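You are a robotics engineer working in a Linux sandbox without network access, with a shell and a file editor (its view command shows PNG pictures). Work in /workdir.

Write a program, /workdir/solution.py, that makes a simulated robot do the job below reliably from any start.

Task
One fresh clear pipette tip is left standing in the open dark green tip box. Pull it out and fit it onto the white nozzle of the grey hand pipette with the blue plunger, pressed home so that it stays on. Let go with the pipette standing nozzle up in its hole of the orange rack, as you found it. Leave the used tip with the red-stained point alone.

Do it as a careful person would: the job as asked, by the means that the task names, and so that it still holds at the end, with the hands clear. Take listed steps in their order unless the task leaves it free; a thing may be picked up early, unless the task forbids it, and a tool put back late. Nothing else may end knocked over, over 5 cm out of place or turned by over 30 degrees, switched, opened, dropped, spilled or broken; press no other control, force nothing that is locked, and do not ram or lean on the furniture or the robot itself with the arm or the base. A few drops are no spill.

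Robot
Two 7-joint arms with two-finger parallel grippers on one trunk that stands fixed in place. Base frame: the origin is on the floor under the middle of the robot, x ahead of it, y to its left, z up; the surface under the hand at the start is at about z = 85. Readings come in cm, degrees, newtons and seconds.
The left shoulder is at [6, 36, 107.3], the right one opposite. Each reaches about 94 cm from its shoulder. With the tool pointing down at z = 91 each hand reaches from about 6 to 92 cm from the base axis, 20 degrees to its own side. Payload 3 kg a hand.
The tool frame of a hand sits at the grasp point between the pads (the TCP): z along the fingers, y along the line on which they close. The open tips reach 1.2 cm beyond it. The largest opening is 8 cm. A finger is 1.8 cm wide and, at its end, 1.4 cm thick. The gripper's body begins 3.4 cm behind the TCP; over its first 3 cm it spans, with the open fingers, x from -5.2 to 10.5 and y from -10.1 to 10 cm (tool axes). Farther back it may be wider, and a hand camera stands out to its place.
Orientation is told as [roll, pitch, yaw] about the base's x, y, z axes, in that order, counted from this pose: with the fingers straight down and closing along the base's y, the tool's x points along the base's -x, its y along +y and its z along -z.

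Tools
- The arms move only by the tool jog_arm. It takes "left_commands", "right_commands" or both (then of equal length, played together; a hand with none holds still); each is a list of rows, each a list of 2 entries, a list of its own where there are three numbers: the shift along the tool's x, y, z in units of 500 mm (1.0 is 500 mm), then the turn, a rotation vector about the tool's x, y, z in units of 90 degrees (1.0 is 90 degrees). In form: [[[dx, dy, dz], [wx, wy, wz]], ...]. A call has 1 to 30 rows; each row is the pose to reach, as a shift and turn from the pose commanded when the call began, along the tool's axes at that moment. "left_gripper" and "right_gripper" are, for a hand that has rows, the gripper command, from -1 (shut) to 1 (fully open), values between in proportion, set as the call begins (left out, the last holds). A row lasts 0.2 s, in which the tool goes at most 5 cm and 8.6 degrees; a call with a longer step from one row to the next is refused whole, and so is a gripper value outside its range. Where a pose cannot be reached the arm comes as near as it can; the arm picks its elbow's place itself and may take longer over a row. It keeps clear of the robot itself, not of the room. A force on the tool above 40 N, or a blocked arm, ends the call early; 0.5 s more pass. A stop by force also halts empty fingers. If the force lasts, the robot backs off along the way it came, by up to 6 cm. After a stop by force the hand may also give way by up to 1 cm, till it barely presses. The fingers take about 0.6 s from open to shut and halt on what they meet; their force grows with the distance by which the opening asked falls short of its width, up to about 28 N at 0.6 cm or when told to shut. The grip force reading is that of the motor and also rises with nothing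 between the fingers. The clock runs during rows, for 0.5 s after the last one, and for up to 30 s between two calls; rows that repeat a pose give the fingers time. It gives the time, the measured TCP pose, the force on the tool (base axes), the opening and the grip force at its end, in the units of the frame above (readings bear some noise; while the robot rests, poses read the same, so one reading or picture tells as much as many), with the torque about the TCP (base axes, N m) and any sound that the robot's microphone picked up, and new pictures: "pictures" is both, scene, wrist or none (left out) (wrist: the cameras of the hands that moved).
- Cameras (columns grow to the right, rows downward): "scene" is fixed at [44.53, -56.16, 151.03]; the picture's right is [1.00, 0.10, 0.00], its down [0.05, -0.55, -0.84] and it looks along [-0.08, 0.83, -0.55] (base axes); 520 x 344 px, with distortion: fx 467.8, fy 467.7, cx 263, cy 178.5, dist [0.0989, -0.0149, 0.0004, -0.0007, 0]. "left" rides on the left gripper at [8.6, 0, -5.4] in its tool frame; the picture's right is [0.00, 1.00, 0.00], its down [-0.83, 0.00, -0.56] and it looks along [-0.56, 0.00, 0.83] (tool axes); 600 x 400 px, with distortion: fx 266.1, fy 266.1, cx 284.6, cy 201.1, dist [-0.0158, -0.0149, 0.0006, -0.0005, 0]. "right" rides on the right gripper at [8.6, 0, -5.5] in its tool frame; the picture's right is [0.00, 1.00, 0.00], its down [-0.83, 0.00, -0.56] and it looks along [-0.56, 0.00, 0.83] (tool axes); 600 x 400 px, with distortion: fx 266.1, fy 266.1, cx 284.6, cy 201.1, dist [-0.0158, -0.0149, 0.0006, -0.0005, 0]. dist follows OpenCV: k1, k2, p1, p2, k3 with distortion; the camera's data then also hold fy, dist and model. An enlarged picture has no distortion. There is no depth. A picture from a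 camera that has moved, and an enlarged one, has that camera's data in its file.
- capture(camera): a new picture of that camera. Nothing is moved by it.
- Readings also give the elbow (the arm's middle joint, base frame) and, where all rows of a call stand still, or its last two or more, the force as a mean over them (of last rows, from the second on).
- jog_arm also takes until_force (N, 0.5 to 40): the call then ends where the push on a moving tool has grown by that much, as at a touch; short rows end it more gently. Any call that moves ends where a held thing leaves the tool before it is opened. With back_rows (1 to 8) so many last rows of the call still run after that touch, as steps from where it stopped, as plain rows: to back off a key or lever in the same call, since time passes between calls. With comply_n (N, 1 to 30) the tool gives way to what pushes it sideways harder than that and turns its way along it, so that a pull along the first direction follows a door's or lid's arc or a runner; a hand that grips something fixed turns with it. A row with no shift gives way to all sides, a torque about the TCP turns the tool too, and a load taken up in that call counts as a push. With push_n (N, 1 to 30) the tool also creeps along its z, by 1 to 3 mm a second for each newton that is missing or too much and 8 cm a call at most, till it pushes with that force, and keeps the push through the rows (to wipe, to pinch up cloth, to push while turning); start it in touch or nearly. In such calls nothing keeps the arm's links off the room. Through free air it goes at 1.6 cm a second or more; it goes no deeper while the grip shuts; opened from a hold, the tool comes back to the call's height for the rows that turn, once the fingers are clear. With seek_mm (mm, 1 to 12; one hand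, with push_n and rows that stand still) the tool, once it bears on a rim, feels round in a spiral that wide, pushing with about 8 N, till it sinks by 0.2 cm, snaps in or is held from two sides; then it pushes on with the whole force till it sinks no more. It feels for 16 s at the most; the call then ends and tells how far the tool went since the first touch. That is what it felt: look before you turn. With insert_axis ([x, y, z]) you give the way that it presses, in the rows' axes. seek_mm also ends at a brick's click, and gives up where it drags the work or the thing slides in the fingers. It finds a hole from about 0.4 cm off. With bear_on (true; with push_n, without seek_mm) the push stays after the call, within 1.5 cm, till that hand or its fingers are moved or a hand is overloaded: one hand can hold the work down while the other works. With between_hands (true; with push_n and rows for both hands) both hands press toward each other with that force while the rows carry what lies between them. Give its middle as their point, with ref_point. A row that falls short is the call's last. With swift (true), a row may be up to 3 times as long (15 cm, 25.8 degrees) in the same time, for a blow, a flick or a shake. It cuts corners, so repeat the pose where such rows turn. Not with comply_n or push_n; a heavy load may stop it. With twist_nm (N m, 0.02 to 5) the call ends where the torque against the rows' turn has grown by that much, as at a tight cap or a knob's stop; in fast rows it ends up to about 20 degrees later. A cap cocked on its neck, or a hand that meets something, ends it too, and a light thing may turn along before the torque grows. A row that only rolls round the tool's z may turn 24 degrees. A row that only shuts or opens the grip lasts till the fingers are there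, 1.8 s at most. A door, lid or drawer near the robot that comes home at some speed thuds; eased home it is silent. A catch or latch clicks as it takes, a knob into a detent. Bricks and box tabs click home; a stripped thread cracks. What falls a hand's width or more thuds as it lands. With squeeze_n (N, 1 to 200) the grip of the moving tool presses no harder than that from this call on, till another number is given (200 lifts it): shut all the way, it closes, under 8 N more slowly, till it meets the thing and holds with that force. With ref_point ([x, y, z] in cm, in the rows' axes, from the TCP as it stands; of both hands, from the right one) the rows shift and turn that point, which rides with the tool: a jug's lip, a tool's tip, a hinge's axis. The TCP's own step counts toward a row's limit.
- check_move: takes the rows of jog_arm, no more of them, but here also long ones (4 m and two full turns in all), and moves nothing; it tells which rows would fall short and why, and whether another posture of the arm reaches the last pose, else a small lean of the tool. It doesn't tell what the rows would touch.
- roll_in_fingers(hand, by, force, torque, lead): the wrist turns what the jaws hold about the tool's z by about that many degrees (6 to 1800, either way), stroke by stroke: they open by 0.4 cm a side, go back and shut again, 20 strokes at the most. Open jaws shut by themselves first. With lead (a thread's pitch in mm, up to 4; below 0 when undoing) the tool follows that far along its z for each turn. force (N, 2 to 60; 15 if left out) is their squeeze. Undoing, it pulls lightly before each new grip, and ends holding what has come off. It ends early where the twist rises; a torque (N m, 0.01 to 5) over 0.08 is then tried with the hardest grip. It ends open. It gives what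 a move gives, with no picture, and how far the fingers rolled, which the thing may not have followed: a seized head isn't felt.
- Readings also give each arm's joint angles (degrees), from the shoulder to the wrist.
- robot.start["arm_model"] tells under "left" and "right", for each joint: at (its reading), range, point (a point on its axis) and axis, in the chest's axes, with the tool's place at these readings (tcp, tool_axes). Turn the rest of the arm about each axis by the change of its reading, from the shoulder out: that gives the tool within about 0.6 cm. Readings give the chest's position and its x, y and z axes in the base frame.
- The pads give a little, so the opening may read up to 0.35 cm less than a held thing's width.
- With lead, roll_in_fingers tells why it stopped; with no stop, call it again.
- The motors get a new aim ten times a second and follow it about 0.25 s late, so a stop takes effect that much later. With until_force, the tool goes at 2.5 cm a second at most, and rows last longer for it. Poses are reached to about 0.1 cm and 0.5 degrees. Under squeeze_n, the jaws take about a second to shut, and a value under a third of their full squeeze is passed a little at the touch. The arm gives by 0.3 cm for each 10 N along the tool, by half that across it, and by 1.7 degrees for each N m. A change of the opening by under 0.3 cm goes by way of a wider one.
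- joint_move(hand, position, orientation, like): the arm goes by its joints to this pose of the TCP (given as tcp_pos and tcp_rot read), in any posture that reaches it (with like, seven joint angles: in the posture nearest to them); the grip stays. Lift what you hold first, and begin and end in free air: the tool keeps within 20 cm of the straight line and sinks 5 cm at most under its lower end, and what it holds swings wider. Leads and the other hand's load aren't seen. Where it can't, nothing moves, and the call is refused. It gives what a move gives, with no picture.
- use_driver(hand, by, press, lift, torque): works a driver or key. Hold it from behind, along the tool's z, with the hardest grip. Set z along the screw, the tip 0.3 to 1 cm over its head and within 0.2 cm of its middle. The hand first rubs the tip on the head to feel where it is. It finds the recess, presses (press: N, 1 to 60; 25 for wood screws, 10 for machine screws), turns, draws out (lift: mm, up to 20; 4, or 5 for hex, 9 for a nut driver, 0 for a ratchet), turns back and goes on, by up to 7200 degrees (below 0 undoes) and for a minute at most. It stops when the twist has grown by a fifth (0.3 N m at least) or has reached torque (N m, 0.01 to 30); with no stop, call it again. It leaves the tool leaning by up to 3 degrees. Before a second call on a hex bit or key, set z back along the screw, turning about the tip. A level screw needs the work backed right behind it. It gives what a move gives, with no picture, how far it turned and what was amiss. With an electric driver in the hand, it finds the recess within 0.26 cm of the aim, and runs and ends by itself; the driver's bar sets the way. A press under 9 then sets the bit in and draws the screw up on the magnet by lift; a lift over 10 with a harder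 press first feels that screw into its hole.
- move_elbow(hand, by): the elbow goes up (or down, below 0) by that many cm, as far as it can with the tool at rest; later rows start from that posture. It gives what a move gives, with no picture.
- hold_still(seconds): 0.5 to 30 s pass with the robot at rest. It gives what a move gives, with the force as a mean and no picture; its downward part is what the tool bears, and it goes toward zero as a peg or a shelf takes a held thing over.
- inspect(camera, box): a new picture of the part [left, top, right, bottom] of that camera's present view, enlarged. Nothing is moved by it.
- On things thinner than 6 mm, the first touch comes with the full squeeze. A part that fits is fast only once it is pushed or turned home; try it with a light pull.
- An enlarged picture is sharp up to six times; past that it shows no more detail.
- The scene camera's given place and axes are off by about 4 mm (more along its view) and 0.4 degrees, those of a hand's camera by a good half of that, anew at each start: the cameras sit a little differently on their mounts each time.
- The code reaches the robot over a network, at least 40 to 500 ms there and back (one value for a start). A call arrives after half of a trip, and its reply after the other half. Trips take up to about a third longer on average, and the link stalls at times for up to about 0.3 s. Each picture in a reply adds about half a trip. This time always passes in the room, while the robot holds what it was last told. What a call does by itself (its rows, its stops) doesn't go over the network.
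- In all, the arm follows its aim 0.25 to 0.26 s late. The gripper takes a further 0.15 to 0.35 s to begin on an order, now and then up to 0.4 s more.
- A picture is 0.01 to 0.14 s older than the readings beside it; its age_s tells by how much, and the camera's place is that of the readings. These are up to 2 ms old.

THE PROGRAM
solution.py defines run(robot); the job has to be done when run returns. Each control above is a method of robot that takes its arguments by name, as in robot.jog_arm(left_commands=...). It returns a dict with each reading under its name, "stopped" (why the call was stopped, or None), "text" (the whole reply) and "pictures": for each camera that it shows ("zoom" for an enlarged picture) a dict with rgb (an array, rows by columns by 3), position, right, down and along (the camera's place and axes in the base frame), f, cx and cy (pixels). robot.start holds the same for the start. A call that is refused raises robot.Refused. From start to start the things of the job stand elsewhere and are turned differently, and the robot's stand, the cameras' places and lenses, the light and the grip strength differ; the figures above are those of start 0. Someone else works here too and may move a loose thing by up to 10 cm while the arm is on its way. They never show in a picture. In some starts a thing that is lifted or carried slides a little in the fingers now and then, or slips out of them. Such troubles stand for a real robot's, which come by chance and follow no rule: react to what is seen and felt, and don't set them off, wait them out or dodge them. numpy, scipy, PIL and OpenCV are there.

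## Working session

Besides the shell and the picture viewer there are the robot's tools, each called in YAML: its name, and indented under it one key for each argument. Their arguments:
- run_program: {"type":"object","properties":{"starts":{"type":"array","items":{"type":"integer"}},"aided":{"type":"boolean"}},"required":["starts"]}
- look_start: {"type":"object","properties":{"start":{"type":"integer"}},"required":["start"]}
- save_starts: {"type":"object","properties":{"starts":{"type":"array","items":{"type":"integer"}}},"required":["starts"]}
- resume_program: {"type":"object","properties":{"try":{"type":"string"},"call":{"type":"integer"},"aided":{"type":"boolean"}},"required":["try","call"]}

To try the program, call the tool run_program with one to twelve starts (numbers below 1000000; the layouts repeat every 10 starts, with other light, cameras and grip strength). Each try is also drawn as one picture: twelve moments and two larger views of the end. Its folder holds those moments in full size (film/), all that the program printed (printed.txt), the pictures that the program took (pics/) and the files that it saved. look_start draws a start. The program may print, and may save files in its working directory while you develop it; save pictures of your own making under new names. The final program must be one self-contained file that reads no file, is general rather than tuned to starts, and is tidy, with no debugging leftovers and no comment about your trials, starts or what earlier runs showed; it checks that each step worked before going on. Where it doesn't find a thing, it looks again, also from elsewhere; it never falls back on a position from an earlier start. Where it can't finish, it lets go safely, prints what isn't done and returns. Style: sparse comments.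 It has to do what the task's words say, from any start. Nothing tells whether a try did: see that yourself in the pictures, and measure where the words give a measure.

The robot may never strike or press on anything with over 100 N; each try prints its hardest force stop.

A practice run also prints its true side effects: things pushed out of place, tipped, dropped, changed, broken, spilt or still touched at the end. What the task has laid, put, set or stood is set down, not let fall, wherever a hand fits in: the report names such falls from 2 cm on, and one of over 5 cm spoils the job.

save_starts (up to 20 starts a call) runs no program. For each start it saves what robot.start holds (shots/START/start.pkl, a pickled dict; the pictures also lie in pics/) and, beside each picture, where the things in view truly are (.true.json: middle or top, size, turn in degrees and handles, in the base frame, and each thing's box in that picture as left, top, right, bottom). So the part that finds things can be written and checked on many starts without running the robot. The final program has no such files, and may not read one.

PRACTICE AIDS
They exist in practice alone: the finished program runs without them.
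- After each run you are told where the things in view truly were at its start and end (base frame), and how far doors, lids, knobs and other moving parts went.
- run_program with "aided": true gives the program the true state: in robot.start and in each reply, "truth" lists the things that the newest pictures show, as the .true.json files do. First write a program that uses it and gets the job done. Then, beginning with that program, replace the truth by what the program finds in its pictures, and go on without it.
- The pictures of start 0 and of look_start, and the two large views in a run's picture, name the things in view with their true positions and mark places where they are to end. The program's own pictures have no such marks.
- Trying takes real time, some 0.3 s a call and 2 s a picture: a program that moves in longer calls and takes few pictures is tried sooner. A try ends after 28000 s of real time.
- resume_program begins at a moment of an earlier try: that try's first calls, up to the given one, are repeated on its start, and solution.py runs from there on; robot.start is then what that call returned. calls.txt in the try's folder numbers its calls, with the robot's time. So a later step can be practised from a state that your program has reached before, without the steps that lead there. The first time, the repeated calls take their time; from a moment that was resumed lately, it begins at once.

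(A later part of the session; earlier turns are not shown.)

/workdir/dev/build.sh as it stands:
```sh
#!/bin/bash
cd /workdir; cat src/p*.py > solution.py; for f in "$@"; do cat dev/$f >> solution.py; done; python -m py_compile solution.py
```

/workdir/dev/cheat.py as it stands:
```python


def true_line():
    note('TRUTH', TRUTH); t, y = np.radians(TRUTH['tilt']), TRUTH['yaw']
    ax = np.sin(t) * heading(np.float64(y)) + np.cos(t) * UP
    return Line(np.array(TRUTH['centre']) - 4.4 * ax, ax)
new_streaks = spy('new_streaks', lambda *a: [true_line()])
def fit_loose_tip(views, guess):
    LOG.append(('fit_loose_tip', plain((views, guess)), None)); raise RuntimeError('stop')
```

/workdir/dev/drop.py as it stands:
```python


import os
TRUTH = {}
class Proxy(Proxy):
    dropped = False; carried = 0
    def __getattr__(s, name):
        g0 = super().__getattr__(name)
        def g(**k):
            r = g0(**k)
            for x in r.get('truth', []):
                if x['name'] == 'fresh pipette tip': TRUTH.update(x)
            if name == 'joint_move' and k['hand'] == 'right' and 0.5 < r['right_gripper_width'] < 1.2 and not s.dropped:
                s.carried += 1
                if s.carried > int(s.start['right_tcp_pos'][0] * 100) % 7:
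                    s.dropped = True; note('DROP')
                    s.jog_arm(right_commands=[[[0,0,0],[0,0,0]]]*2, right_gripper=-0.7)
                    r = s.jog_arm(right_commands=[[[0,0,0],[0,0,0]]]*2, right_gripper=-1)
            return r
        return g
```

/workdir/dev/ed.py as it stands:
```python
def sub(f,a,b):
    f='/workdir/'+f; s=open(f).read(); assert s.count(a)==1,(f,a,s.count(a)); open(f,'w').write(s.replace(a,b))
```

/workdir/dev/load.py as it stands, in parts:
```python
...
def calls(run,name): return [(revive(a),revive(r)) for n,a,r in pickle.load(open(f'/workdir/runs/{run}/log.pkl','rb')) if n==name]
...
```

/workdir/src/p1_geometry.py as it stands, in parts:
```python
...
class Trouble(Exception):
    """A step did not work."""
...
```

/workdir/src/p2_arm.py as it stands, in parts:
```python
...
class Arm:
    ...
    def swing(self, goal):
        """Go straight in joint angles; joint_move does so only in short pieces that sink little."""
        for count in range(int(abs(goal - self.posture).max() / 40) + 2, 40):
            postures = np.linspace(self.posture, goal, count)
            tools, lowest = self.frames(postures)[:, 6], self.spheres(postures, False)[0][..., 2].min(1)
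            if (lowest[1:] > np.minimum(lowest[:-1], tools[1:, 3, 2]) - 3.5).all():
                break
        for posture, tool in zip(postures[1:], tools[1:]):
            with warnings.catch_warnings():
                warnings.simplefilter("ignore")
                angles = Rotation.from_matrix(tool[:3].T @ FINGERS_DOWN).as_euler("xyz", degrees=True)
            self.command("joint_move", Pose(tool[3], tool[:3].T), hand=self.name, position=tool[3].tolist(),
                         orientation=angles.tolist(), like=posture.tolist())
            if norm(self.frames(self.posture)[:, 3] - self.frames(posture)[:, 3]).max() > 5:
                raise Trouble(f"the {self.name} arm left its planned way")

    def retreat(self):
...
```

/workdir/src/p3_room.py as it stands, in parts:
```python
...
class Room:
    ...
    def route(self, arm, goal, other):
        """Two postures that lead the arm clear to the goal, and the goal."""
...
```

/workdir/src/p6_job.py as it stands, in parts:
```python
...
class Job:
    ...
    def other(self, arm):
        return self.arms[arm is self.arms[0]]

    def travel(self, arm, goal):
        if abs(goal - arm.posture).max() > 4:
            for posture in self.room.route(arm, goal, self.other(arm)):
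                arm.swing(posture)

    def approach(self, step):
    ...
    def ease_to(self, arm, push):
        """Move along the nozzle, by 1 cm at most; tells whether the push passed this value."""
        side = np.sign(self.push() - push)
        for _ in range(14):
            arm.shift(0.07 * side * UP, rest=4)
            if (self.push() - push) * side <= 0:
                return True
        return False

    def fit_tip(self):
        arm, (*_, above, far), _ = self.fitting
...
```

```bash
cd /workdir; grep -n "way(" dev/src_021/p6_job.py; for s in 6 18 22 17 24 11; do echo == $s; grep -E "^(7[6-9]|8[0-9]|9[0-2]) " runs/021_start$s/notes.txt | cut -c1-100 | grep right; grep -m1 "fit_held_tip" runs/021_start$s/notes.txt | cut -c1-250; done
```

```text
5:def way(place, dip, camera, stops):
68:        overlook = way(middle, 84, -1, [(18, 42, 0)])
95:        fit = way(self.nozzle, -dip, 1, [(0, -0.5, 0), (2, 0, 0), (0, 2.5, 0), (4, 12, 0)])
96:        hold = way(self.nozzle - HOLD_DEPTH * UP, HOLD_DIP, -1, [(0.2, 0, 0), (5, 0, 0), (6, 7, 0)])
111:                cost, taking = self.best_step(arm, way(self.mouth, dip, -1, [(0.4, 0, 0), (0.4, 4, 0), (0.4, 11, 0), (10, 13, 45 - dip)]))
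== 6
76 116.2 jog_a right [62.21, 22.64, 95.6] F [0.1, 0.0, -0.5] w 3.46 [14, 52, 38, 83, 61, 29, -112]  
77 118.3 jog_a right [62.22, 22.64, 95.6] F [0.1, 0.0, -0.2] w 0.9 [14, 52, 38, 83, 61, 29, -112]  
78 120.1 jog_a right [62.19, 22.66, 97.6] F [0.3, 0.7, 0.2] w 0.9 [14, 50, 38, 83, 61, 29, -109]  
79 122.7 jog_a right [62.2, 22.8, 106.6] F [0.1, 0.2, -0.1] w 0.9 [14, 42, 37, 83, 57, 33, -99]  
80 124.6 joint right [67.99, 17.28, 120.57] F [0.2, 0.4, 0.0] w 0.9 [9, 33, 37, 78, 57, 34, -92] off
81 126.4 joint right [67.49, 8.83, 130.27] F [0.7, 0.4, -0.3] w 0.9 [-2, 22, 36, 82, 66, 50, -61] of
82 128.1 joint right [64.17, 1.02, 139.55] F [-0.9, -0.6, 0.6] w 0.9 [-12, 11, 35, 85, 76, 67, -30] 
83 129.2 joint right [63.05, 1.05, 136.01] F [-0.2, 0.1, 0.3] w 0.9 [-12, 11, 35, 89, 77, 71, -22] o
84 130.4 joint right [61.67, 0.89, 132.73] F [0.5, 0.0, 0.4] w 0.9 [-13, 11, 34, 93, 79, 76, -14] of
85 131.5 joint right [60.07, 0.61, 129.77] F [-0.6, -0.4, 0.5] w 0.9 [-14, 11, 34, 97, 81, 81, -6] o
86 132.7 joint right [58.39, 0.2, 127.13] F [-0.3, 0.4, -0.3] w 0.9 [-15, 11, 34, 102, 83, 85, 1] of
87 133.8 joint right [56.68, -0.38, 124.92] F [-0.6, 0.1, 0.2] w 0.9 [-16, 12, 34, 106, 85, 90, 9] o
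88 135.0 joint right [54.88, -1.2, 122.87] F [0.2, -0.2, 0.0] w 0.9 [-13, 12, 30, 110, 87, 95, 17] o
89 136.1 joint right [53.09, -2.05, 121.33] F [0.2, -1.0, 0.4] w 0.85 [-14, 12, 30, 114, 89, 99, 25]
90 137.3 joint right [51.36, -2.97, 119.99] F [0.6, 0.5, 0.5] w 0.85 [-15, 12, 30, 118, 91, 104, 32]
91 138.4 joint right [49.62, -4.02, 118.83] F [0.4, 0.1, 0.6] w 0.85 [-16, 12, 30, 122, 92, 108, 40]
92 139.6 joint right [48.01, -5.27, 118.02] F [0.2, -0.8, 0.1] w 0.85 [-18, 12, 30, 126, 94, 113, 48
== 18
76 105.1 jog_a right [95.48, -20.92, 96.6] F [-0.1, -0.4, 0.6] w 3.49 [-4, 66, 24, 50, 56, 26, -91] 
77 106.9 jog_a right [95.36, -20.94, 95.63] F [0.3, -0.3, -0.7] w 3.49 [-4, 67, 24, 50, 56, 26, -92]
78 109.0 jog_a right [95.36, -20.94, 95.63] F [-0.6, -0.2, -0.3] w 0.88 [-4, 67, 24, 50, 56, 26, -92
79 110.7 jog_a right [95.36, -20.9, 97.54] F [0.1, -1.2, -0.4] w 0.88 [-4, 65, 24, 52, 55, 26, -90] 
80 113.1 jog_a right [95.46, -20.92, 106.6] F [0.6, 0.0, -0.5] w 0.88 [-3, 58, 20, 52, 51, 30, -80] 
81 115.1 joint right [92.92, -35.42, 133.52] F [0.3, 0.1, -0.2] w 0.88 [-14, 42, 22, 49, 55, 34, -67
82 116.5 joint right [88.18, -42.74, 130.01] F [-0.2, 1.0, 0.3] w 0.88 [-26, 34, 21, 64, 70, 50, -43
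83 118.7 joint right [81.21, -49.73, 129.14] F [0.7, -0.2, 0.5] w 0.88 [-37, 25, 19, 79, 86, 66, -18
84 119.9 joint right [79.44, -45.61, 126.35] F [1.1, 0.4, 0.0] w 0.88 [-38, 24, 21, 86, 89, 71, -7] 
85 121.1 joint right [77.16, -41.79, 123.84] F [0.3, -0.1, 0.1] w 0.88 [-39, 22, 23, 93, 92, 77, 3] 
86 123.0 joint right [74.51, -38.42, 121.88] F [-1.0, 0.2, 0.9] w 0.88 [-36, 20, 20, 100, 96, 84, 14
87 124.1 joint right [71.59, -35.37, 120.36] F [0.0, 0.4, -0.3] w 0.88 [-38, 18, 22, 107, 99, 89, 25
88 125.2 joint right [68.48, -32.77, 119.02] F [-0.3, 1.0, 0.2] w 0.88 [-38, 16, 24, 114, 103, 95, 3
89 126.3 joint right [65.33, -30.54, 118.04] F [0.0, 0.3, 0.3] w 0.88 [-36, 15, 22, 121, 106, 102, 4
== 22
76 119.5 jog_a right [95.45, -20.92, 97.63] F [0.5, -0.7, 0.3] w 3.45 [-8, 68, 32, 49, 44, 29, -87] 
77 121.3 jog_a right [95.31, -20.92, 96.77] F [0.2, -0.2, -0.5] w 3.45 [-8, 68, 32, 50, 44, 28, -88]
78 123.3 jog_a right [95.39, -20.97, 95.63] F [0.4, -0.3, 0.4] w 3.45 [-8, 70, 33, 48, 44, 28, -89] 
79 125.6 jog_a right [95.39, -20.96, 95.63] F [0.1, 0.5, 0.1] w 0.88 [-8, 70, 33, 48, 44, 28, -89]  
80 127.4 jog_a right [95.34, -20.88, 97.68] F [0.0, 0.7, 0.3] w 0.88 [-9, 68, 32, 50, 44, 29, -87]  
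81 130.0 jog_a right [95.33, -20.95, 106.74] F [-0.9, -0.4, 0.3] w 0.88 [-8, 60, 30, 50, 41, 32, -79
82 133.0 joint right [92.81, -35.3, 131.74] F [0.2, -0.6, 0.0] w 0.84 [-19, 44, 30, 49, 42, 36, -72]
83 135.4 joint right [88.3, -38.9, 127.59] F [0.8, 0.0, 0.7] w 0.84 [-27, 36, 28, 64, 58, 50, -48] o
84 137.8 joint right [82.2, -43.65, 126.32] F [0.2, 0.0, 0.9] w 0.84 [-33, 27, 21, 79, 78, 65, -24] 
85 139.8 joint right [79.87, -40.54, 123.64] F [0.4, 0.1, -0.1] w 0.84 [-35, 25, 22, 85, 82, 71, -12
86 141.1 joint right [77.22, -37.58, 121.67] F [-0.7, 0.3, -0.5] w 0.84 [-34, 23, 21, 92, 86, 78, 0]
87 142.4 joint right [74.44, -35.25, 120.12] F [0.5, 0.0, 0.3] w 0.84 [-36, 22, 23, 98, 90, 84, 12] 
88 143.7 joint right [71.49, -33.18, 119.01] F [0.4, 0.3, 0.6] w 0.84 [-37, 21, 24, 105, 94, 90, 24]
89 145.0 joint right [68.52, -31.59, 118.28] F [0.5, 0.2, 0.0] w 0.83 [-36, 19, 23, 112, 99, 96, 36]
90 146.3 joint right [65.51, -30.49, 117.81] F [0.2, -0.4, -0.9] w 0.83 [-38, 18, 24, 118, 103, 103,
== 17
76 103.9 jog_a right [62.26, 22.61, 96.64] F [0.1, 0.1, -0.4] w 3.45 [16, 49, 35, 83, 64, 30, -111] 
77 105.5 jog_a right [62.25, 22.6, 95.7] F [0.7, -1.0, -0.1] w 3.45 [16, 50, 35, 82, 64, 30, -112]  
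78 107.4 jog_a right [62.25, 22.6, 95.71] F [0.2, -0.2, -0.4] w 0.87 [16, 50, 35, 82, 64, 30, -112] 
79 109.0 jog_a right [62.25, 22.6, 97.67] F [0.7, -0.1, -0.3] w 0.89 [16, 48, 35, 83, 63, 31, -110] 
80 111.5 jog_a right [62.2, 22.59, 106.7] F [-1.1, -0.4, -0.5] w 0.89 [16, 40, 34, 83, 59, 34, -100]
81 113.6 joint right [67.96, 14.82, 122.85] F [0.2, -0.3, -0.9] w 0.89 [10, 28, 31, 80, 64, 39, -91]
82 115.1 joint right [73.73, 2.03, 121.84] F [-0.5, -0.9, 0.0] w 0.89 [3, 26, 23, 82, 69, 52, -60] o
83 116.8 joint right [76.76, -12.03, 122.51] F [0.2, -0.1, 0.4] w 0.83 [-3, 23, 12, 84, 75, 66, -30]
84 118.0 joint right [72.03, -9.77, 120.23] F [0.7, 1.0, -0.1] w 0.83 [-4, 21, 14, 91, 78, 75, -16] 
85 119.1 joint right [67.07, -7.88, 118.7] F [-0.6, 0.4, 0.3] w 0.83 [-6, 19, 15, 98, 82, 83, -4] of
86 120.2 joint right [61.98, -6.44, 117.86] F [0.5, 1.1, -0.6] w 0.83 [-7, 17, 17, 106, 85, 91, 9] o
87 121.3 joint right [57.02, -5.53, 117.57] F [0.0, 0.4, 0.3] w 0.83 [-11, 15, 22, 112, 88, 98, 22] 
88 122.5 joint right [52.18, -5.21, 117.63] F [-0.2, -1.1, 0.0] w 0.83 [-12, 13, 23, 120, 92, 106, 3
89 123.6 joint right [47.72, -5.46, 118.02] F [1.1, 0.6, -0.3] w 0.83 [-13, 11, 25, 127, 95, 114, 48
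== 24
76 121.2 jog_a right [62.23, 22.64, 95.61] F [0.1, -0.7, 0.0] w 3.55 [15, 51, 37, 82, 63, 29, -112] 
77 123.4 jog_a right [62.22, 22.64, 95.6] F [-0.5, 0.2, 0.2] w 0.88 [15, 51, 37, 82, 63, 29, -112]  
78 125.2 jog_a right [62.3, 22.59, 97.59] F [0.5, -0.2, -0.7] w 0.88 [15, 49, 37, 83, 62, 30, -110] 
79 127.8 jog_a right [62.3, 22.57, 106.69] F [0.2, 0.4, 0.2] w 0.88 [15, 41, 36, 83, 58, 34, -100]  
80 130.6 joint right [68.39, 13.31, 123.2] F [0.3, -1.3, 0.7] w 0.88 [5, 28, 36, 81, 62, 40, -85] of
81 132.2 joint right [72.11, 0.48, 126.83] F [0.9, 0.0, 0.3] w 0.88 [-6, 22, 32, 84, 67, 54, -58] of
82 134.6 joint right [72.55, -12.58, 130.96] F [-0.5, 0.9, 0.2] w 0.88 [-17, 16, 27, 86, 72, 69, -31
83 135.8 joint right [69.26, -10.28, 127.42] F [1.0, 0.1, -0.1] w 0.88 [-17, 15, 28, 92, 75, 75, -20
84 137.1 joint right [65.54, -8.42, 124.43] F [-0.2, -0.7, -0.2] w 0.87 [-18, 15, 29, 98, 78, 82, -9
85 138.4 joint right [61.9, -7.12, 122.16] F [-0.1, 0.4, 0.0] w 0.87 [-18, 14, 29, 104, 81, 88, 3] o
86 139.7 joint right [58.09, -6.1, 120.44] F [-0.4, -0.1, -0.4] w 0.87 [-19, 14, 30, 109, 84, 94, 14
87 140.9 joint right [54.45, -5.55, 119.13] F [0.1, 0.3, -0.5] w 0.87 [-16, 13, 27, 115, 88, 101, 25
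88 142.2 joint right [51.0, -5.35, 118.26] F [0.6, 0.3, -0.3] w 0.87 [-16, 12, 28, 121, 91, 107, 37]
89 143.4 joint right [47.73, -5.65, 117.8] F [-0.2, -0.6, 0.1] w 0.87 [-17, 12, 29, 127, 94, 114, 48
== 11
76 111.7 jog_a right [62.3, 22.57, 95.46] F [0.0, 0.0, 0.6] w 3.48 [14, 52, 39, 83, 61, 29, -111]  
77 113.6 jog_a right [62.31, 22.57, 95.45] F [0.7, -0.1, 0.6] w 0.88 [14, 52, 39, 83, 61, 29, -111] 
78 115.3 jog_a right [62.31, 22.59, 97.47] F [-0.6, 0.0, -0.1] w 0.88 [14, 50, 38, 83, 60, 29, -109]
79 117.7 jog_a right [62.19, 22.78, 106.65] F [-0.7, 0.5, 0.2] w 0.88 [14, 42, 38, 83, 57, 33, -99] 
80 120.0 joint right [71.6, 9.78, 123.6] F [-0.2, 0.1, 0.5] w 0.88 [2, 29, 36, 80, 63, 39, -76] off 
81 121.7 joint right [71.24, 1.4, 129.8] F [-0.3, 0.2, -0.1] w 0.88 [-6, 21, 34, 83, 67, 53, -49] of
82 123.2 joint right [68.85, -6.54, 135.74] F [-0.4, 0.1, -0.2] w 0.88 [-14, 12, 30, 86, 71, 67, -21
83 124.3 joint right [66.52, -5.33, 131.77] F [0.1, 0.0, -0.3] w 0.88 [-15, 12, 31, 91, 74, 72, -13]
84 125.3 joint right [63.94, -4.62, 128.23] F [0.5, -0.1, 0.9] w 0.88 [-16, 12, 31, 96, 77, 78, -4] 
85 126.4 joint right [61.21, -4.11, 125.29] F [0.2, 0.3, -0.8] w 0.88 [-17, 12, 31, 101, 79, 84, 5] 
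86 127.5 joint right [58.34, -3.93, 122.99] F [0.9, -0.4, -0.4] w 0.88 [-17, 12, 32, 106, 82, 90, 13
87 128.6 joint right [55.44, -3.92, 121.07] F [0.0, 0.5, -0.8] w 0.88 [-18, 12, 32, 111, 85, 96, 22]
88 129.6 joint right [52.78, -4.32, 119.67] F [-0.1, 0.3, -1.1] w 0.88 [-15, 12, 28, 116, 88, 102, 3
89 130.7 joint right [50.14, -4.85, 118.73] F [-0.3, 0.0, -0.3] w 0.88 [-16, 11, 28, 122, 91, 108, 3
90 131.8 joint right [47.73, -5.74, 117.99] F [0.3, -0.7, -0.1] w 0.88 [-17, 12, 29, 127, 94, 114, 4
```

```bash
cd /workdir; for s in 6 20; do echo == $s; grep -A14 "left the tool" runs/022_start$s/notes.txt | grep -v truth | cut -c1-190; grep -B8 -A3 -E "left .*off [0-9]{2}" runs/022_start$s/notes.txt | cut -c1-190;  done; grep -E "fit_(nozzle|held|pip)|tip_shows" runs/022_start{6,20}/notes.txt | cut -c1-220
```

```text
== 6
79 128.7 jog_a right [62.19, 22.54, 97.66] F [-0.5, -0.2, 0.4] w 0.0 [17, 47, 34, 84, 69, 27, -113]  stopped in row 1 (right hand): the held thing left the tool; the commanded pose is now th
80 131.2 jog_a right [62.23, 22.42, 106.69] F [0.2, -0.1, 0.5] w 0.0 [18, 38, 32, 85, 64, 30, -101]  
* roomroute (None right [ 18.7 -60.4  -5.3 135.3  -3.6  85.1  -3. ] left) -> (3, 7) 1.4s
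81 135.2 joint right [69.29, -0.74, 129.86] F [0.4, -1.5, -0.4] w 0.0 [6, 9, 20, 92, 51, 41, -79] off 3 
82 137.8 joint right [48.22, -11.26, 122.89] F [0.1, -0.5, 0.6] w 0.0 [12, -24, 12, 124, 22, 64, -40] off 0 
83 139.5 joint right [40.91, -21.2, 128.97] F [0.4, -0.1, 0.3] w 0.0 [15, -42, 3, 130, 9, 74, -22] off 0 
84 140.9 joint right [32.77, -31.65, 131.45] F [-0.3, -0.2, 0.5] w 0.0 [18, -60, -5, 135, -3, 85, -4] off 1 
85 143.3 jog_a right [32.78, -31.66, 131.44] F [0.0, 0.9, -0.2] w 7.94 [18, -60, -5, 135, -3, 85, -4]  
86 144.5 jog_a right [32.66, -31.79, 131.36] F [1.3, -0.4, 0.1] w 7.94 [18, -61, -5, 136, -3, 85, -4]  
87 145.7 jog_a left [32.64, 31.75, 131.37] F [0.1, 0.0, -0.2] w 7.98 [23, -61, -7, 135, -7, 86, 0]  
88 147.2 jog_a right [34.51, -28.85, 135.07] F [-0.3, 0.1, -0.6] w 7.94 [18, -53, -2, 127, -2, 87, -2]  
91 150.3 jog_a right [34.75, -34.65, 132.85] F [0.5, -0.7, 0.3] w 7.94 [17, -57, -8, 131, -5, 85, -7]  
94 153.2 jog_a right [32.74, -37.36, 128.8] F [0.2, 0.1, 0.4] w 7.94 [15, -64, -11, 140, -7, 84, -10]  
   truth [('hand ', [46.0, -1.5, 96.7], 0), ('fresh', [46.0, -1.5, 109.6], 0)]
* tip_shows (view [ 46.03  -1.7  105.7 ]) -> 1.9600453 0.1s
290 469.5 jog_a right [47.45, -5.23, 109.68] F [-0.2, 1.0, -0.4] w 5.01 [-13, 22, 26, 126, 88, 112, 38]  
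   truth [('hand ', [46.0, -1.5, 96.7], 0), ('fresh', [46.0, -1.5, 109.6], 0)]
* tip_shows (view [ 46.03  -1.7  105.7 ]) -> 2.007442 0.1s
294 473.9 jog_a right [47.68, -5.57, 117.91] F [-0.2, -0.2, -0.5] w 5.01 [-15, 11, 27, 127, 94, 114, 48]  
* roomroute (None left [ 23.2 -61.1  -7.2 135.4  -6.6  85.5  -0.1] right) -> (3, 7) 1.4s
295 476.9 joint left [40.99, 2.17, 122.75] F [-0.1, -1.4, 0.7] w 6.04 [28, -35, 11, 150, 125, 38, -136] off 1 
296 478.7 joint left [31.8, 5.37, 140.98] F [-0.6, 0.8, -0.2] w 6.04 [60, -54, -6, 143, 119, 20, -142] off 29 
* roomroute (None right [ 17.7 -60.6  -5.  135.5  -3.2  85.1  -3.9] left) -> (3, 7) 1.1s
297 481.1 joint right [51.42, -15.63, 121.96] F [0.4, -0.6, -0.1] w 5.01 [-22, 1, 20, 123, 84, 111, 41] off 4 
298 483.1 joint right [35.43, -13.43, 126.54] F [-0.8, 0.3, -0.7] w 5.01 [5, -31, 7, 125, 44, 102, 15] off 1 
== 20
79 145.0 jog_a right [62.13, 22.53, 103.86] F [-0.5, 0.1, 0.4] w 0.01 [18, 41, 32, 85, 67, 29, -105]  stopped in row 7 (right hand): the held thing left the tool; the commanded pose is now t
80 146.7 jog_a right [62.15, 22.64, 106.58] F [0.0, -0.1, 0.2] w 0.01 [18, 39, 32, 85, 65, 30, -102]  
* roomroute (None right [ 19.2 -60.8  -5.9 135.6  -4.   85.1  -3. ] left) -> (3, 7) 1.4s
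81 149.6 joint right [65.72, 15.58, 118.11] F [0.4, -0.2, -0.3] w 0.01 [14, 26, 28, 87, 60, 35, -94] off 0 
82 151.4 joint right [57.47, 6.49, 125.47] F [0.3, -0.4, -0.1] w 0.01 [12, 2, 22, 102, 44, 50, -69] off 3 
83 153.3 joint right [48.46, -7.21, 129.0] F [0.8, -0.9, -0.1] w 0.01 [16, -22, 10, 117, 27, 64, -44] off 1 
84 155.0 joint right [40.85, -19.72, 131.95] F [0.4, 0.2, 0.8] w 0.01 [18, -41, 2, 126, 12, 75, -24] off 0 
85 156.7 joint right [32.65, -31.96, 131.29] F [-0.8, -1.5, 0.1] w 0.01 [18, -61, -6, 136, -3, 85, -4] off 1 
86 159.2 jog_a right [32.66, -31.95, 131.32] F [1.3, 0.1, 0.7] w 8.0 [18, -61, -6, 136, -3, 85, -4]  
87 160.5 jog_a right [32.66, -31.85, 131.32] F [0.7, 0.6, 0.4] w 8.0 [18, -61, -5, 136, -3, 85, -4]  
88 161.8 jog_a left [32.68, 31.8, 131.24] F [0.8, 0.3, 0.7] w 7.99 [15, -61, -4, 136, -2, 85, -6]  
89 163.3 jog_a right [34.45, -28.93, 134.98] F [0.3, 0.4, -0.1] w 8.0 [19, -54, -3, 127, -2, 86, -1]  
92 166.9 jog_a right [34.64, -34.57, 132.85] F [-0.1, 0.2, -0.6] w 8.0 [17, -57, -8, 132, -5, 85, -7]  
   truth [('hand ', [46.0, -1.5, 96.7], 0), ('fresh', [46.1, -1.6, 109.6], 1)]
* tip_shows (view [ 45.98  -1.63 105.75]) -> 1.9121109 0.1s
265 469.9 jog_a right [47.58, -4.67, 109.86] F [0.1, 0.3, 0.6] w 4.94 [-14, 23, 28, 125, 88, 111, 38]  
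   truth [('hand ', [46.0, -1.5, 96.7], 0), ('fresh', [46.1, -1.6, 109.6], 1)]
* tip_shows (view [ 45.98  -1.63 105.75]) -> 1.9725031 0.1s
269 475.0 jog_a right [47.81, -5.25, 117.93] F [0.3, -0.3, -0.2] w 4.94 [-16, 12, 29, 126, 94, 113, 48]  
* roomroute (None left [ 15.  -60.6  -4.  135.8  -1.5  84.8  -5.5] right) -> (3, 7) 1.2s
270 478.1 joint left [41.22, 1.27, 125.27] F [-0.6, -0.7, -0.3] w 6.0 [22, -36, 15, 147, 122, 42, -132] off 1 
271 480.5 joint left [29.61, 2.43, 144.27] F [0.1, -0.9, -1.1] w 6.0 [64, -51, -4, 138, 105, 16, -134] off 43 
* roomroute (None right [ 18.3 -60.6  -5.4 135.5  -3.4  85.2  -3.7] left) -> (3, 7) 0.9s
272 483.4 joint right [51.17, -13.59, 118.76] F [-0.4, -0.7, 0.1] w 4.94 [-22, 6, 22, 126, 88, 111, 42] off 1 
273 485.1 joint right [44.52, -14.9, 119.6] F [-1.1, 0.0, -0.4] w 4.94 [-12, -14, 13, 128, 64, 102, 28] off 1 
runs/022_start6/notes.txt:* fit_pipette ((view view) [ 45.99  -1.83 106.  ]) -> ([ 46.06  -1.73 106.01] 1.8708065) 0.4s
runs/022_start6/notes.txt:* fit_nozzle ((view view) [ 46.06  -1.73 106.51]) -> ([ 45.98  -1.4  106.24] 2.8095882) 0.6s
runs/022_start6/notes.txt:* fit_held_tip ((view view) (view view) ([-0.3   0.    0.53] [0.9  0.   0.43])) -> (([-0.15 -0.    0.42] [ 0.89 -0.    0.45]) 1.99) 3.5s
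runs/022_start6/notes.txt:* fit_nozzle ((view view) [ 45.98  -1.4  106.24]) -> ([ 46.07  -1.66 106.45] 2.689989) 0.5s
runs/022_start6/notes.txt:* fit_held_tip ((view view) (view view) ([-0.15 -0.    0.42] [ 0.89 -0.    0.45])) -> (([-0.23 -0.01  0.51] [0.9  0.   0.44]) 1.87) 3.3s
runs/022_start6/notes.txt:* tip_shows (view [ 46.03  -1.7  105.7 ]) -> 1.9600453 0.1s
runs/022_start6/notes.txt:* tip_shows (view [ 46.03  -1.7  105.7 ]) -> 2.007442 0.1s
runs/022_start20/notes.txt:* fit_pipette ((view view) [ 46.02  -1.75 106.  ]) -> ([ 45.98  -1.65 105.84] 2.0468743) 0.4s
runs/022_start20/notes.txt:* fit_nozzle ((view view) [ 45.98  -1.65 106.34]) -> ([ 46.03  -1.59 106.52] 2.6220253) 0.6s
runs/022_start20/notes.txt:* fit_held_tip ((view view) (view view) ([-0.23  0.    0.5 ] [0.91 0.   0.42])) -> (([-0.06 -0.01  0.4 ] [ 0.89 -0.    0.45]) 1.86) 3.4s
runs/022_start20/notes.txt:* tip_shows (view [ 45.98  -1.63 105.75]) -> 1.9121109 0.1s
runs/022_start20/notes.txt:* tip_shows (view [ 45.98  -1.63 105.75]) -> 1.9725031 0.1s
```

View /workdir/runs/022_start18/film.png

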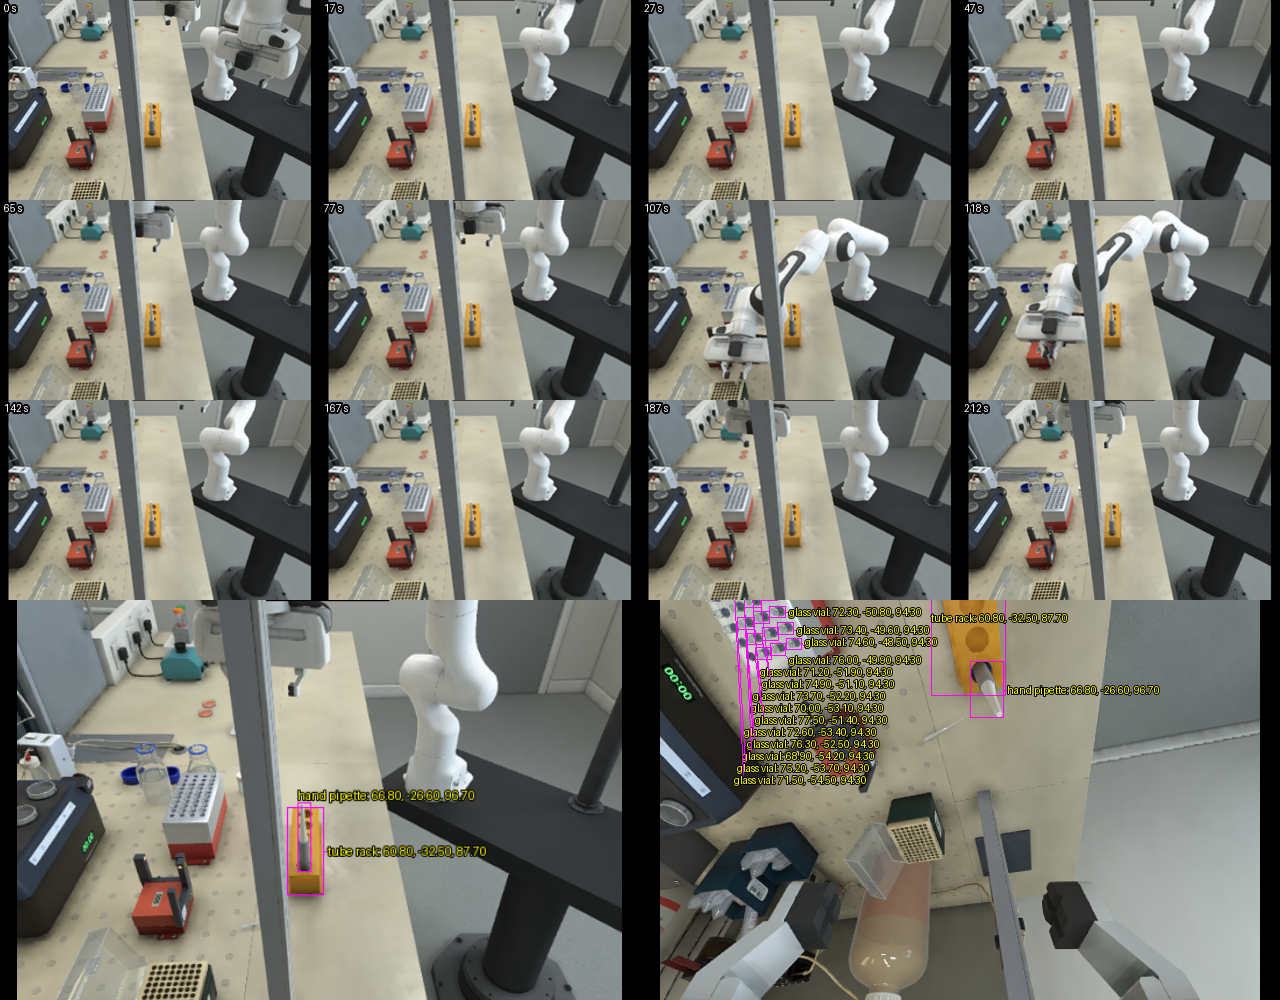

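```bash
cd /workdir; cat > dev/t_i.py <<'E'
exec(open('/workdir/dev/load.py').read())
for run in ('022_start6','022_start20'):
    for a,r in calls(run,'roomroute'): print(a[1], r.round().tolist() if r is not None else None)
E
python dev/t_i.py; grep -E "^(29[0-9]|30[0-9]) " runs/022_start6/notes.txt | grep left | cut -c1-150; grep -E "^(17[0-9]|18[0-9]) " runs/022_start6/notes.txt | grep left | cut -c1-150; bash dev/build.sh dbg.py drop.py cheat.py
```

```text
right [[17.0, -39.0, 4.0, 126.0, -1.0, 87.0, -21.0], [13.0, -10.0, 14.0, 102.0, 1.0, 87.0, -40.0], [10.0, 5.0, 22.0, 84.0, 3.0, 88.0, -60.0]]
right [[11.0, -6.0, 17.0, 97.0, 1.0, 89.0, -48.0], [16.0, -39.0, 1.0, 127.0, -4.0, 87.0, -19.0], [19.0, -60.0, -5.0, 135.0, -4.0, 85.0, -3.0]]
right [[18.0, -42.0, 0.0, 131.0, 6.0, 78.0, -18.0], [18.0, -10.0, 10.0, 112.0, 28.0, 59.0, -51.0], [21.0, 24.0, 19.0, 95.0, 44.0, 40.0, -81.0]]
right [[8.0, 9.0, 17.0, 92.0, 51.0, 41.0, -79.0], [11.0, -24.0, 12.0, 124.0, 22.0, 64.0, -40.0], [19.0, -60.0, -5.0, 135.0, -4.0, 85.0, -3.0]]
right [[16.0, -40.0, 2.0, 128.0, -1.0, 86.0, -18.0], [13.0, -15.0, 12.0, 107.0, 1.0, 88.0, -39.0], [10.0, 6.0, 22.0, 83.0, 3.0, 88.0, -60.0]]
right [[16.0, -13.0, 8.0, 106.0, 3.0, 88.0, -43.0], [17.0, -30.0, 1.0, 123.0, 0.0, 90.0, -25.0], [18.0, -61.0, -5.0, 136.0, -3.0, 85.0, -4.0]]
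right [[17.0, -38.0, 1.0, 129.0, 9.0, 76.0, -24.0], [18.0, -6.0, 12.0, 110.0, 26.0, 57.0, -55.0], [20.0, 24.0, 19.0, 95.0, 43.0, 41.0, -81.0]]
right [[3.0, 21.0, 28.0, 95.0, 65.0, 70.0, -52.0], [-6.0, 19.0, 21.0, 105.0, 83.0, 98.0, -18.0], [-16.0, 11.0, 28.0, 127.0, 94.0, 114.0, 48.0]]
left [[29.0, -58.0, 3.0, 142.0, 71.0, 71.0, -69.0], [37.0, -48.0, 7.0, 148.0, 114.0, 36.0, -116.0], [30.0, -14.0, 7.0, 152.0, 132.0, 37.0, -147.0]]
left [[31.0, -56.0, 9.0, 147.0, 118.0, 39.0, -127.0], [29.0, -67.0, 2.0, 141.0, 65.0, 59.0, -83.0], [23.0, -61.0, -7.0, 135.0, -7.0, 86.0, -0.0]]
right [[-18.0, 1.0, 16.0, 123.0, 84.0, 111.0, 41.0], [4.0, -31.0, 8.0, 125.0, 44.0, 102.0, 15.0], [18.0, -61.0, -5.0, 136.0, -3.0, 85.0, -4.0]]
left [[50.0, -59.0, -5.0, 142.0, 78.0, 42.0, -100.0], [38.0, -62.0, -4.0, 138.0, 35.0, 69.0, -43.0], [23.0, -61.0, -7.0, 135.0, -7.0, 86.0, -0.0]]
right [[16.0, -34.0, 5.0, 124.0, -1.0, 87.0, -25.0], [12.0, -7.0, 15.0, 99.0, 2.0, 88.0, -45.0], [10.0, 5.0, 22.0, 83.0, 3.0, 88.0, -60.0]]
right [[11.0, -9.0, 16.0, 101.0, 2.0, 89.0, -47.0], [16.0, -38.0, 1.0, 126.0, -2.0, 89.0, -18.0], [19.0, -61.0, -6.0, 136.0, -4.0, 85.0, -3.0]]
right [[17.0, -34.0, 2.0, 126.0, 10.0, 74.0, -28.0], [18.0, 4.0, 13.0, 105.0, 32.0, 51.0, -62.0], [21.0, 24.0, 18.0, 95.0, 44.0, 40.0, -81.0]]
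right [[14.0, 26.0, 28.0, 87.0, 60.0, 35.0, -94.0], [15.0, -22.0, 11.0, 117.0, 27.0, 64.0, -44.0], [19.0, -61.0, -6.0, 136.0, -4.0, 85.0, -3.0]]
right [[15.0, -46.0, -0.0, 130.0, -1.0, 85.0, -14.0], [12.0, -17.0, 11.0, 108.0, 1.0, 88.0, -37.0], [10.0, 5.0, 22.0, 84.0, 3.0, 88.0, -60.0]]
right [[16.0, -13.0, 9.0, 105.0, 2.0, 87.0, -43.0], [17.0, -34.0, 0.0, 125.0, -1.0, 85.0, -21.0], [18.0, -61.0, -5.0, 136.0, -3.0, 85.0, -4.0]]
right [[17.0, -38.0, 1.0, 129.0, 9.0, 75.0, -24.0], [20.0, -7.0, 11.0, 110.0, 26.0, 57.0, -55.0], [21.0, 24.0, 18.0, 95.0, 44.0, 40.0, -81.0]]
right [[-1.0, 20.0, 38.0, 100.0, 71.0, 53.0, -71.0], [-10.0, 10.0, 25.0, 113.0, 82.0, 92.0, -7.0], [-16.0, 11.0, 28.0, 127.0, 94.0, 114.0, 48.0]]
left [[23.0, -63.0, 7.0, 138.0, 54.0, 61.0, -55.0], [30.0, -55.0, 10.0, 147.0, 98.0, 43.0, -109.0], [28.0, -14.0, 9.0, 152.0, 132.0, 37.0, -146.0]]
left [[21.0, -56.0, 16.0, 141.0, 111.0, 45.0, -120.0], [20.0, -62.0, 6.0, 140.0, 62.0, 70.0, -63.0], [15.0, -61.0, -4.0, 136.0, -2.0, 85.0, -6.0]]
right [[-21.0, 6.0, 21.0, 126.0, 88.0, 112.0, 42.0], [-0.0, -33.0, 2.0, 130.0, 39.0, 92.0, 14.0], [18.0, -61.0, -5.0, 136.0, -3.0, 85.0, -4.0]]
left [[46.0, -60.0, -3.0, 141.0, 68.0, 41.0, -91.0], [34.0, -65.0, 0.0, 142.0, 31.0, 62.0, -46.0], [15.0, -61.0, -4.0, 136.0, -2.0, 85.0, -6.0]]
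295 476.9 joint left [40.99, 2.17, 122.75] F [-0.1, -1.4, 0.7] w 6.04 [28, -35, 11, 150, 125, 38, -136] off 1 
296 478.7 joint left [31.8, 5.37, 140.98] F [-0.6, 0.8, -0.2] w 6.04 [60, -54, -6, 143, 119, 20, -142] off 29 
302 490.8 joint left [29.49, 6.0, 144.4] F [0.2, 0.0, 0.9] w 6.04 [53, -57, -4, 143, 99, 32, -121] off 2 
303 492.2 joint left [26.59, 6.43, 144.56] F [-0.2, 0.3, 0.5] w 6.04 [50, -59, -4, 142, 78, 42, -100] off 0 
304 493.9 joint left [25.43, 8.32, 142.27] F [0.5, 0.7, 0.4] w 6.04 [44, -60, -5, 140, 56, 55, -72] off 0 
305 495.6 joint left [26.0, 12.78, 137.82] F [-0.8, 0.3, -0.8] w 6.04 [38, -62, -4, 138, 34, 69, -42] off 0 
306 497.0 joint left [30.28, 20.89, 133.8] F [0.2, 0.0, 1.2] w 6.04 [30, -61, -6, 136, 14, 78, -22] off 0 
307 498.5 joint left [32.64, 31.75, 131.4] F [0.4, -0.6, -0.3] w 6.04 [22, -61, -7, 135, -6, 85, -1] off 1 
308 500.5 jog_a left [32.64, 31.73, 131.4] F [-0.4, 0.3, -0.9] w 7.99 [22, -61, -7, 135, -6, 85, -1]  
171 281.3 joint left [28.01, 15.63, 133.17] F [0.9, 0.5, 0.5] w 7.98 [27, -60, -2, 139, 32, 78, -34] off 1 
172 283.2 joint left [23.19, 5.65, 138.64] F [-0.1, -0.1, -0.3] w 7.98 [30, -58, 3, 142, 71, 70, -69] off 1 
173 284.7 joint left [28.5, 2.82, 138.47] F [0.4, 0.3, 0.3] w 7.98 [34, -53, 5, 145, 92, 53, -92] off 0 
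174 286.2 joint left [33.79, 2.22, 133.33] F [0.3, 0.6, 0.0] w 7.98 [38, -48, 6, 148, 113, 36, -116] off 1 
175 287.3 joint left [35.62, 1.61, 130.23] F [-0.1, -0.4, -0.1] w 7.98 [38, -44, 6, 148, 116, 35, -119] off 1 
176 288.3 joint left [37.23, 1.28, 126.94] F [-0.4, -0.5, 0.3] w 7.98 [35, -41, 7, 149, 117, 37, -122] off 1 
177 289.4 joint left [38.72, 1.14, 123.54] F [0.6, 0.1, 0.0] w 7.98 [33, -37, 8, 150, 120, 37, -126] off 2 
178 290.4 joint left [39.97, 1.13, 120.18] F [1.2, -0.5, -0.4] w 7.98 [32, -33, 8, 150, 122, 37, -129] off 3 
179 291.5 joint left [41.12, 1.35, 116.77] F [0.5, -0.2, 0.3] w 7.98 [30, -30, 9, 151, 124, 38, -132] off 3 
180 292.6 joint left [41.95, 1.66, 113.23] F [0.2, 0.2, 0.2] w 7.98 [31, -26, 8, 151, 126, 37, -136] off 2 
181 293.7 joint left [42.64, 2.13, 109.72] F [-0.9, 0.1, -0.2] w 7.98 [30, -22, 9, 152, 128, 37, -139] off 2 
182 294.7 joint left [43.15, 2.77, 106.19] F [1.3, 0.8, 0.1] w 7.98 [28, -18, 9, 152, 130, 37, -143] off 3 
183 295.9 joint left [43.39, 3.58, 102.77] F [-0.2, 0.8, -0.3] w 7.98 [27, -14, 10, 152, 132, 38, -147] off 3 
186 299.6 jog_a left [43.94, 2.67, 95.82] F [-0.5, 0.6, -0.2] w 6.0 [25, -2, 10, 151, 140, 44, -159]  
189 304.0 jog_a left [45.3, -0.17, 95.75] F [-0.7, 0.0, 0.2] w 6.0 [26, 2, 11, 146, 142, 42, -160]  
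```

```bash
cd /workdir; python - <<'E'
exec(open('dev/ed.py').read())
sub('src/p2_arm.py','''        """Go straight in joint angles; joint_move does so only in short pieces that sink little."""''','''        """Go straight in joint angles, in short pieces that sink little; tells whether the arm kept to that."""''')
sub('src/p2_arm.py','''                raise Trouble(f"the {self.name} arm left its planned way")
''','''                return False
        return True
''')
sub('src/p6_job.py','''        if abs(goal - arm.posture).max() > 4:
            for posture in self.room.route(arm, goal, self.other(arm)):
                arm.swing(posture)
''','''        for _ in range(4):
            if abs(goal - arm.posture).max() < 4 or all(map(arm.swing, self.room.route(arm, goal, self.other(arm)))):
                return
        raise Trouble(f"the {arm.name} arm keeps leaving its planned way")
''')
E
grep -n "swing" src/p6_job.py; bash dev/build.sh dbg.py drop.py cheat.py
```

```text
53:            if abs(goal - arm.posture).max() < 4 or all(map(arm.swing, self.room.route(arm, goal, self.other(arm)))):
194:        arm.swing(postures[2])
369:        arm.swing(postures[2])
```

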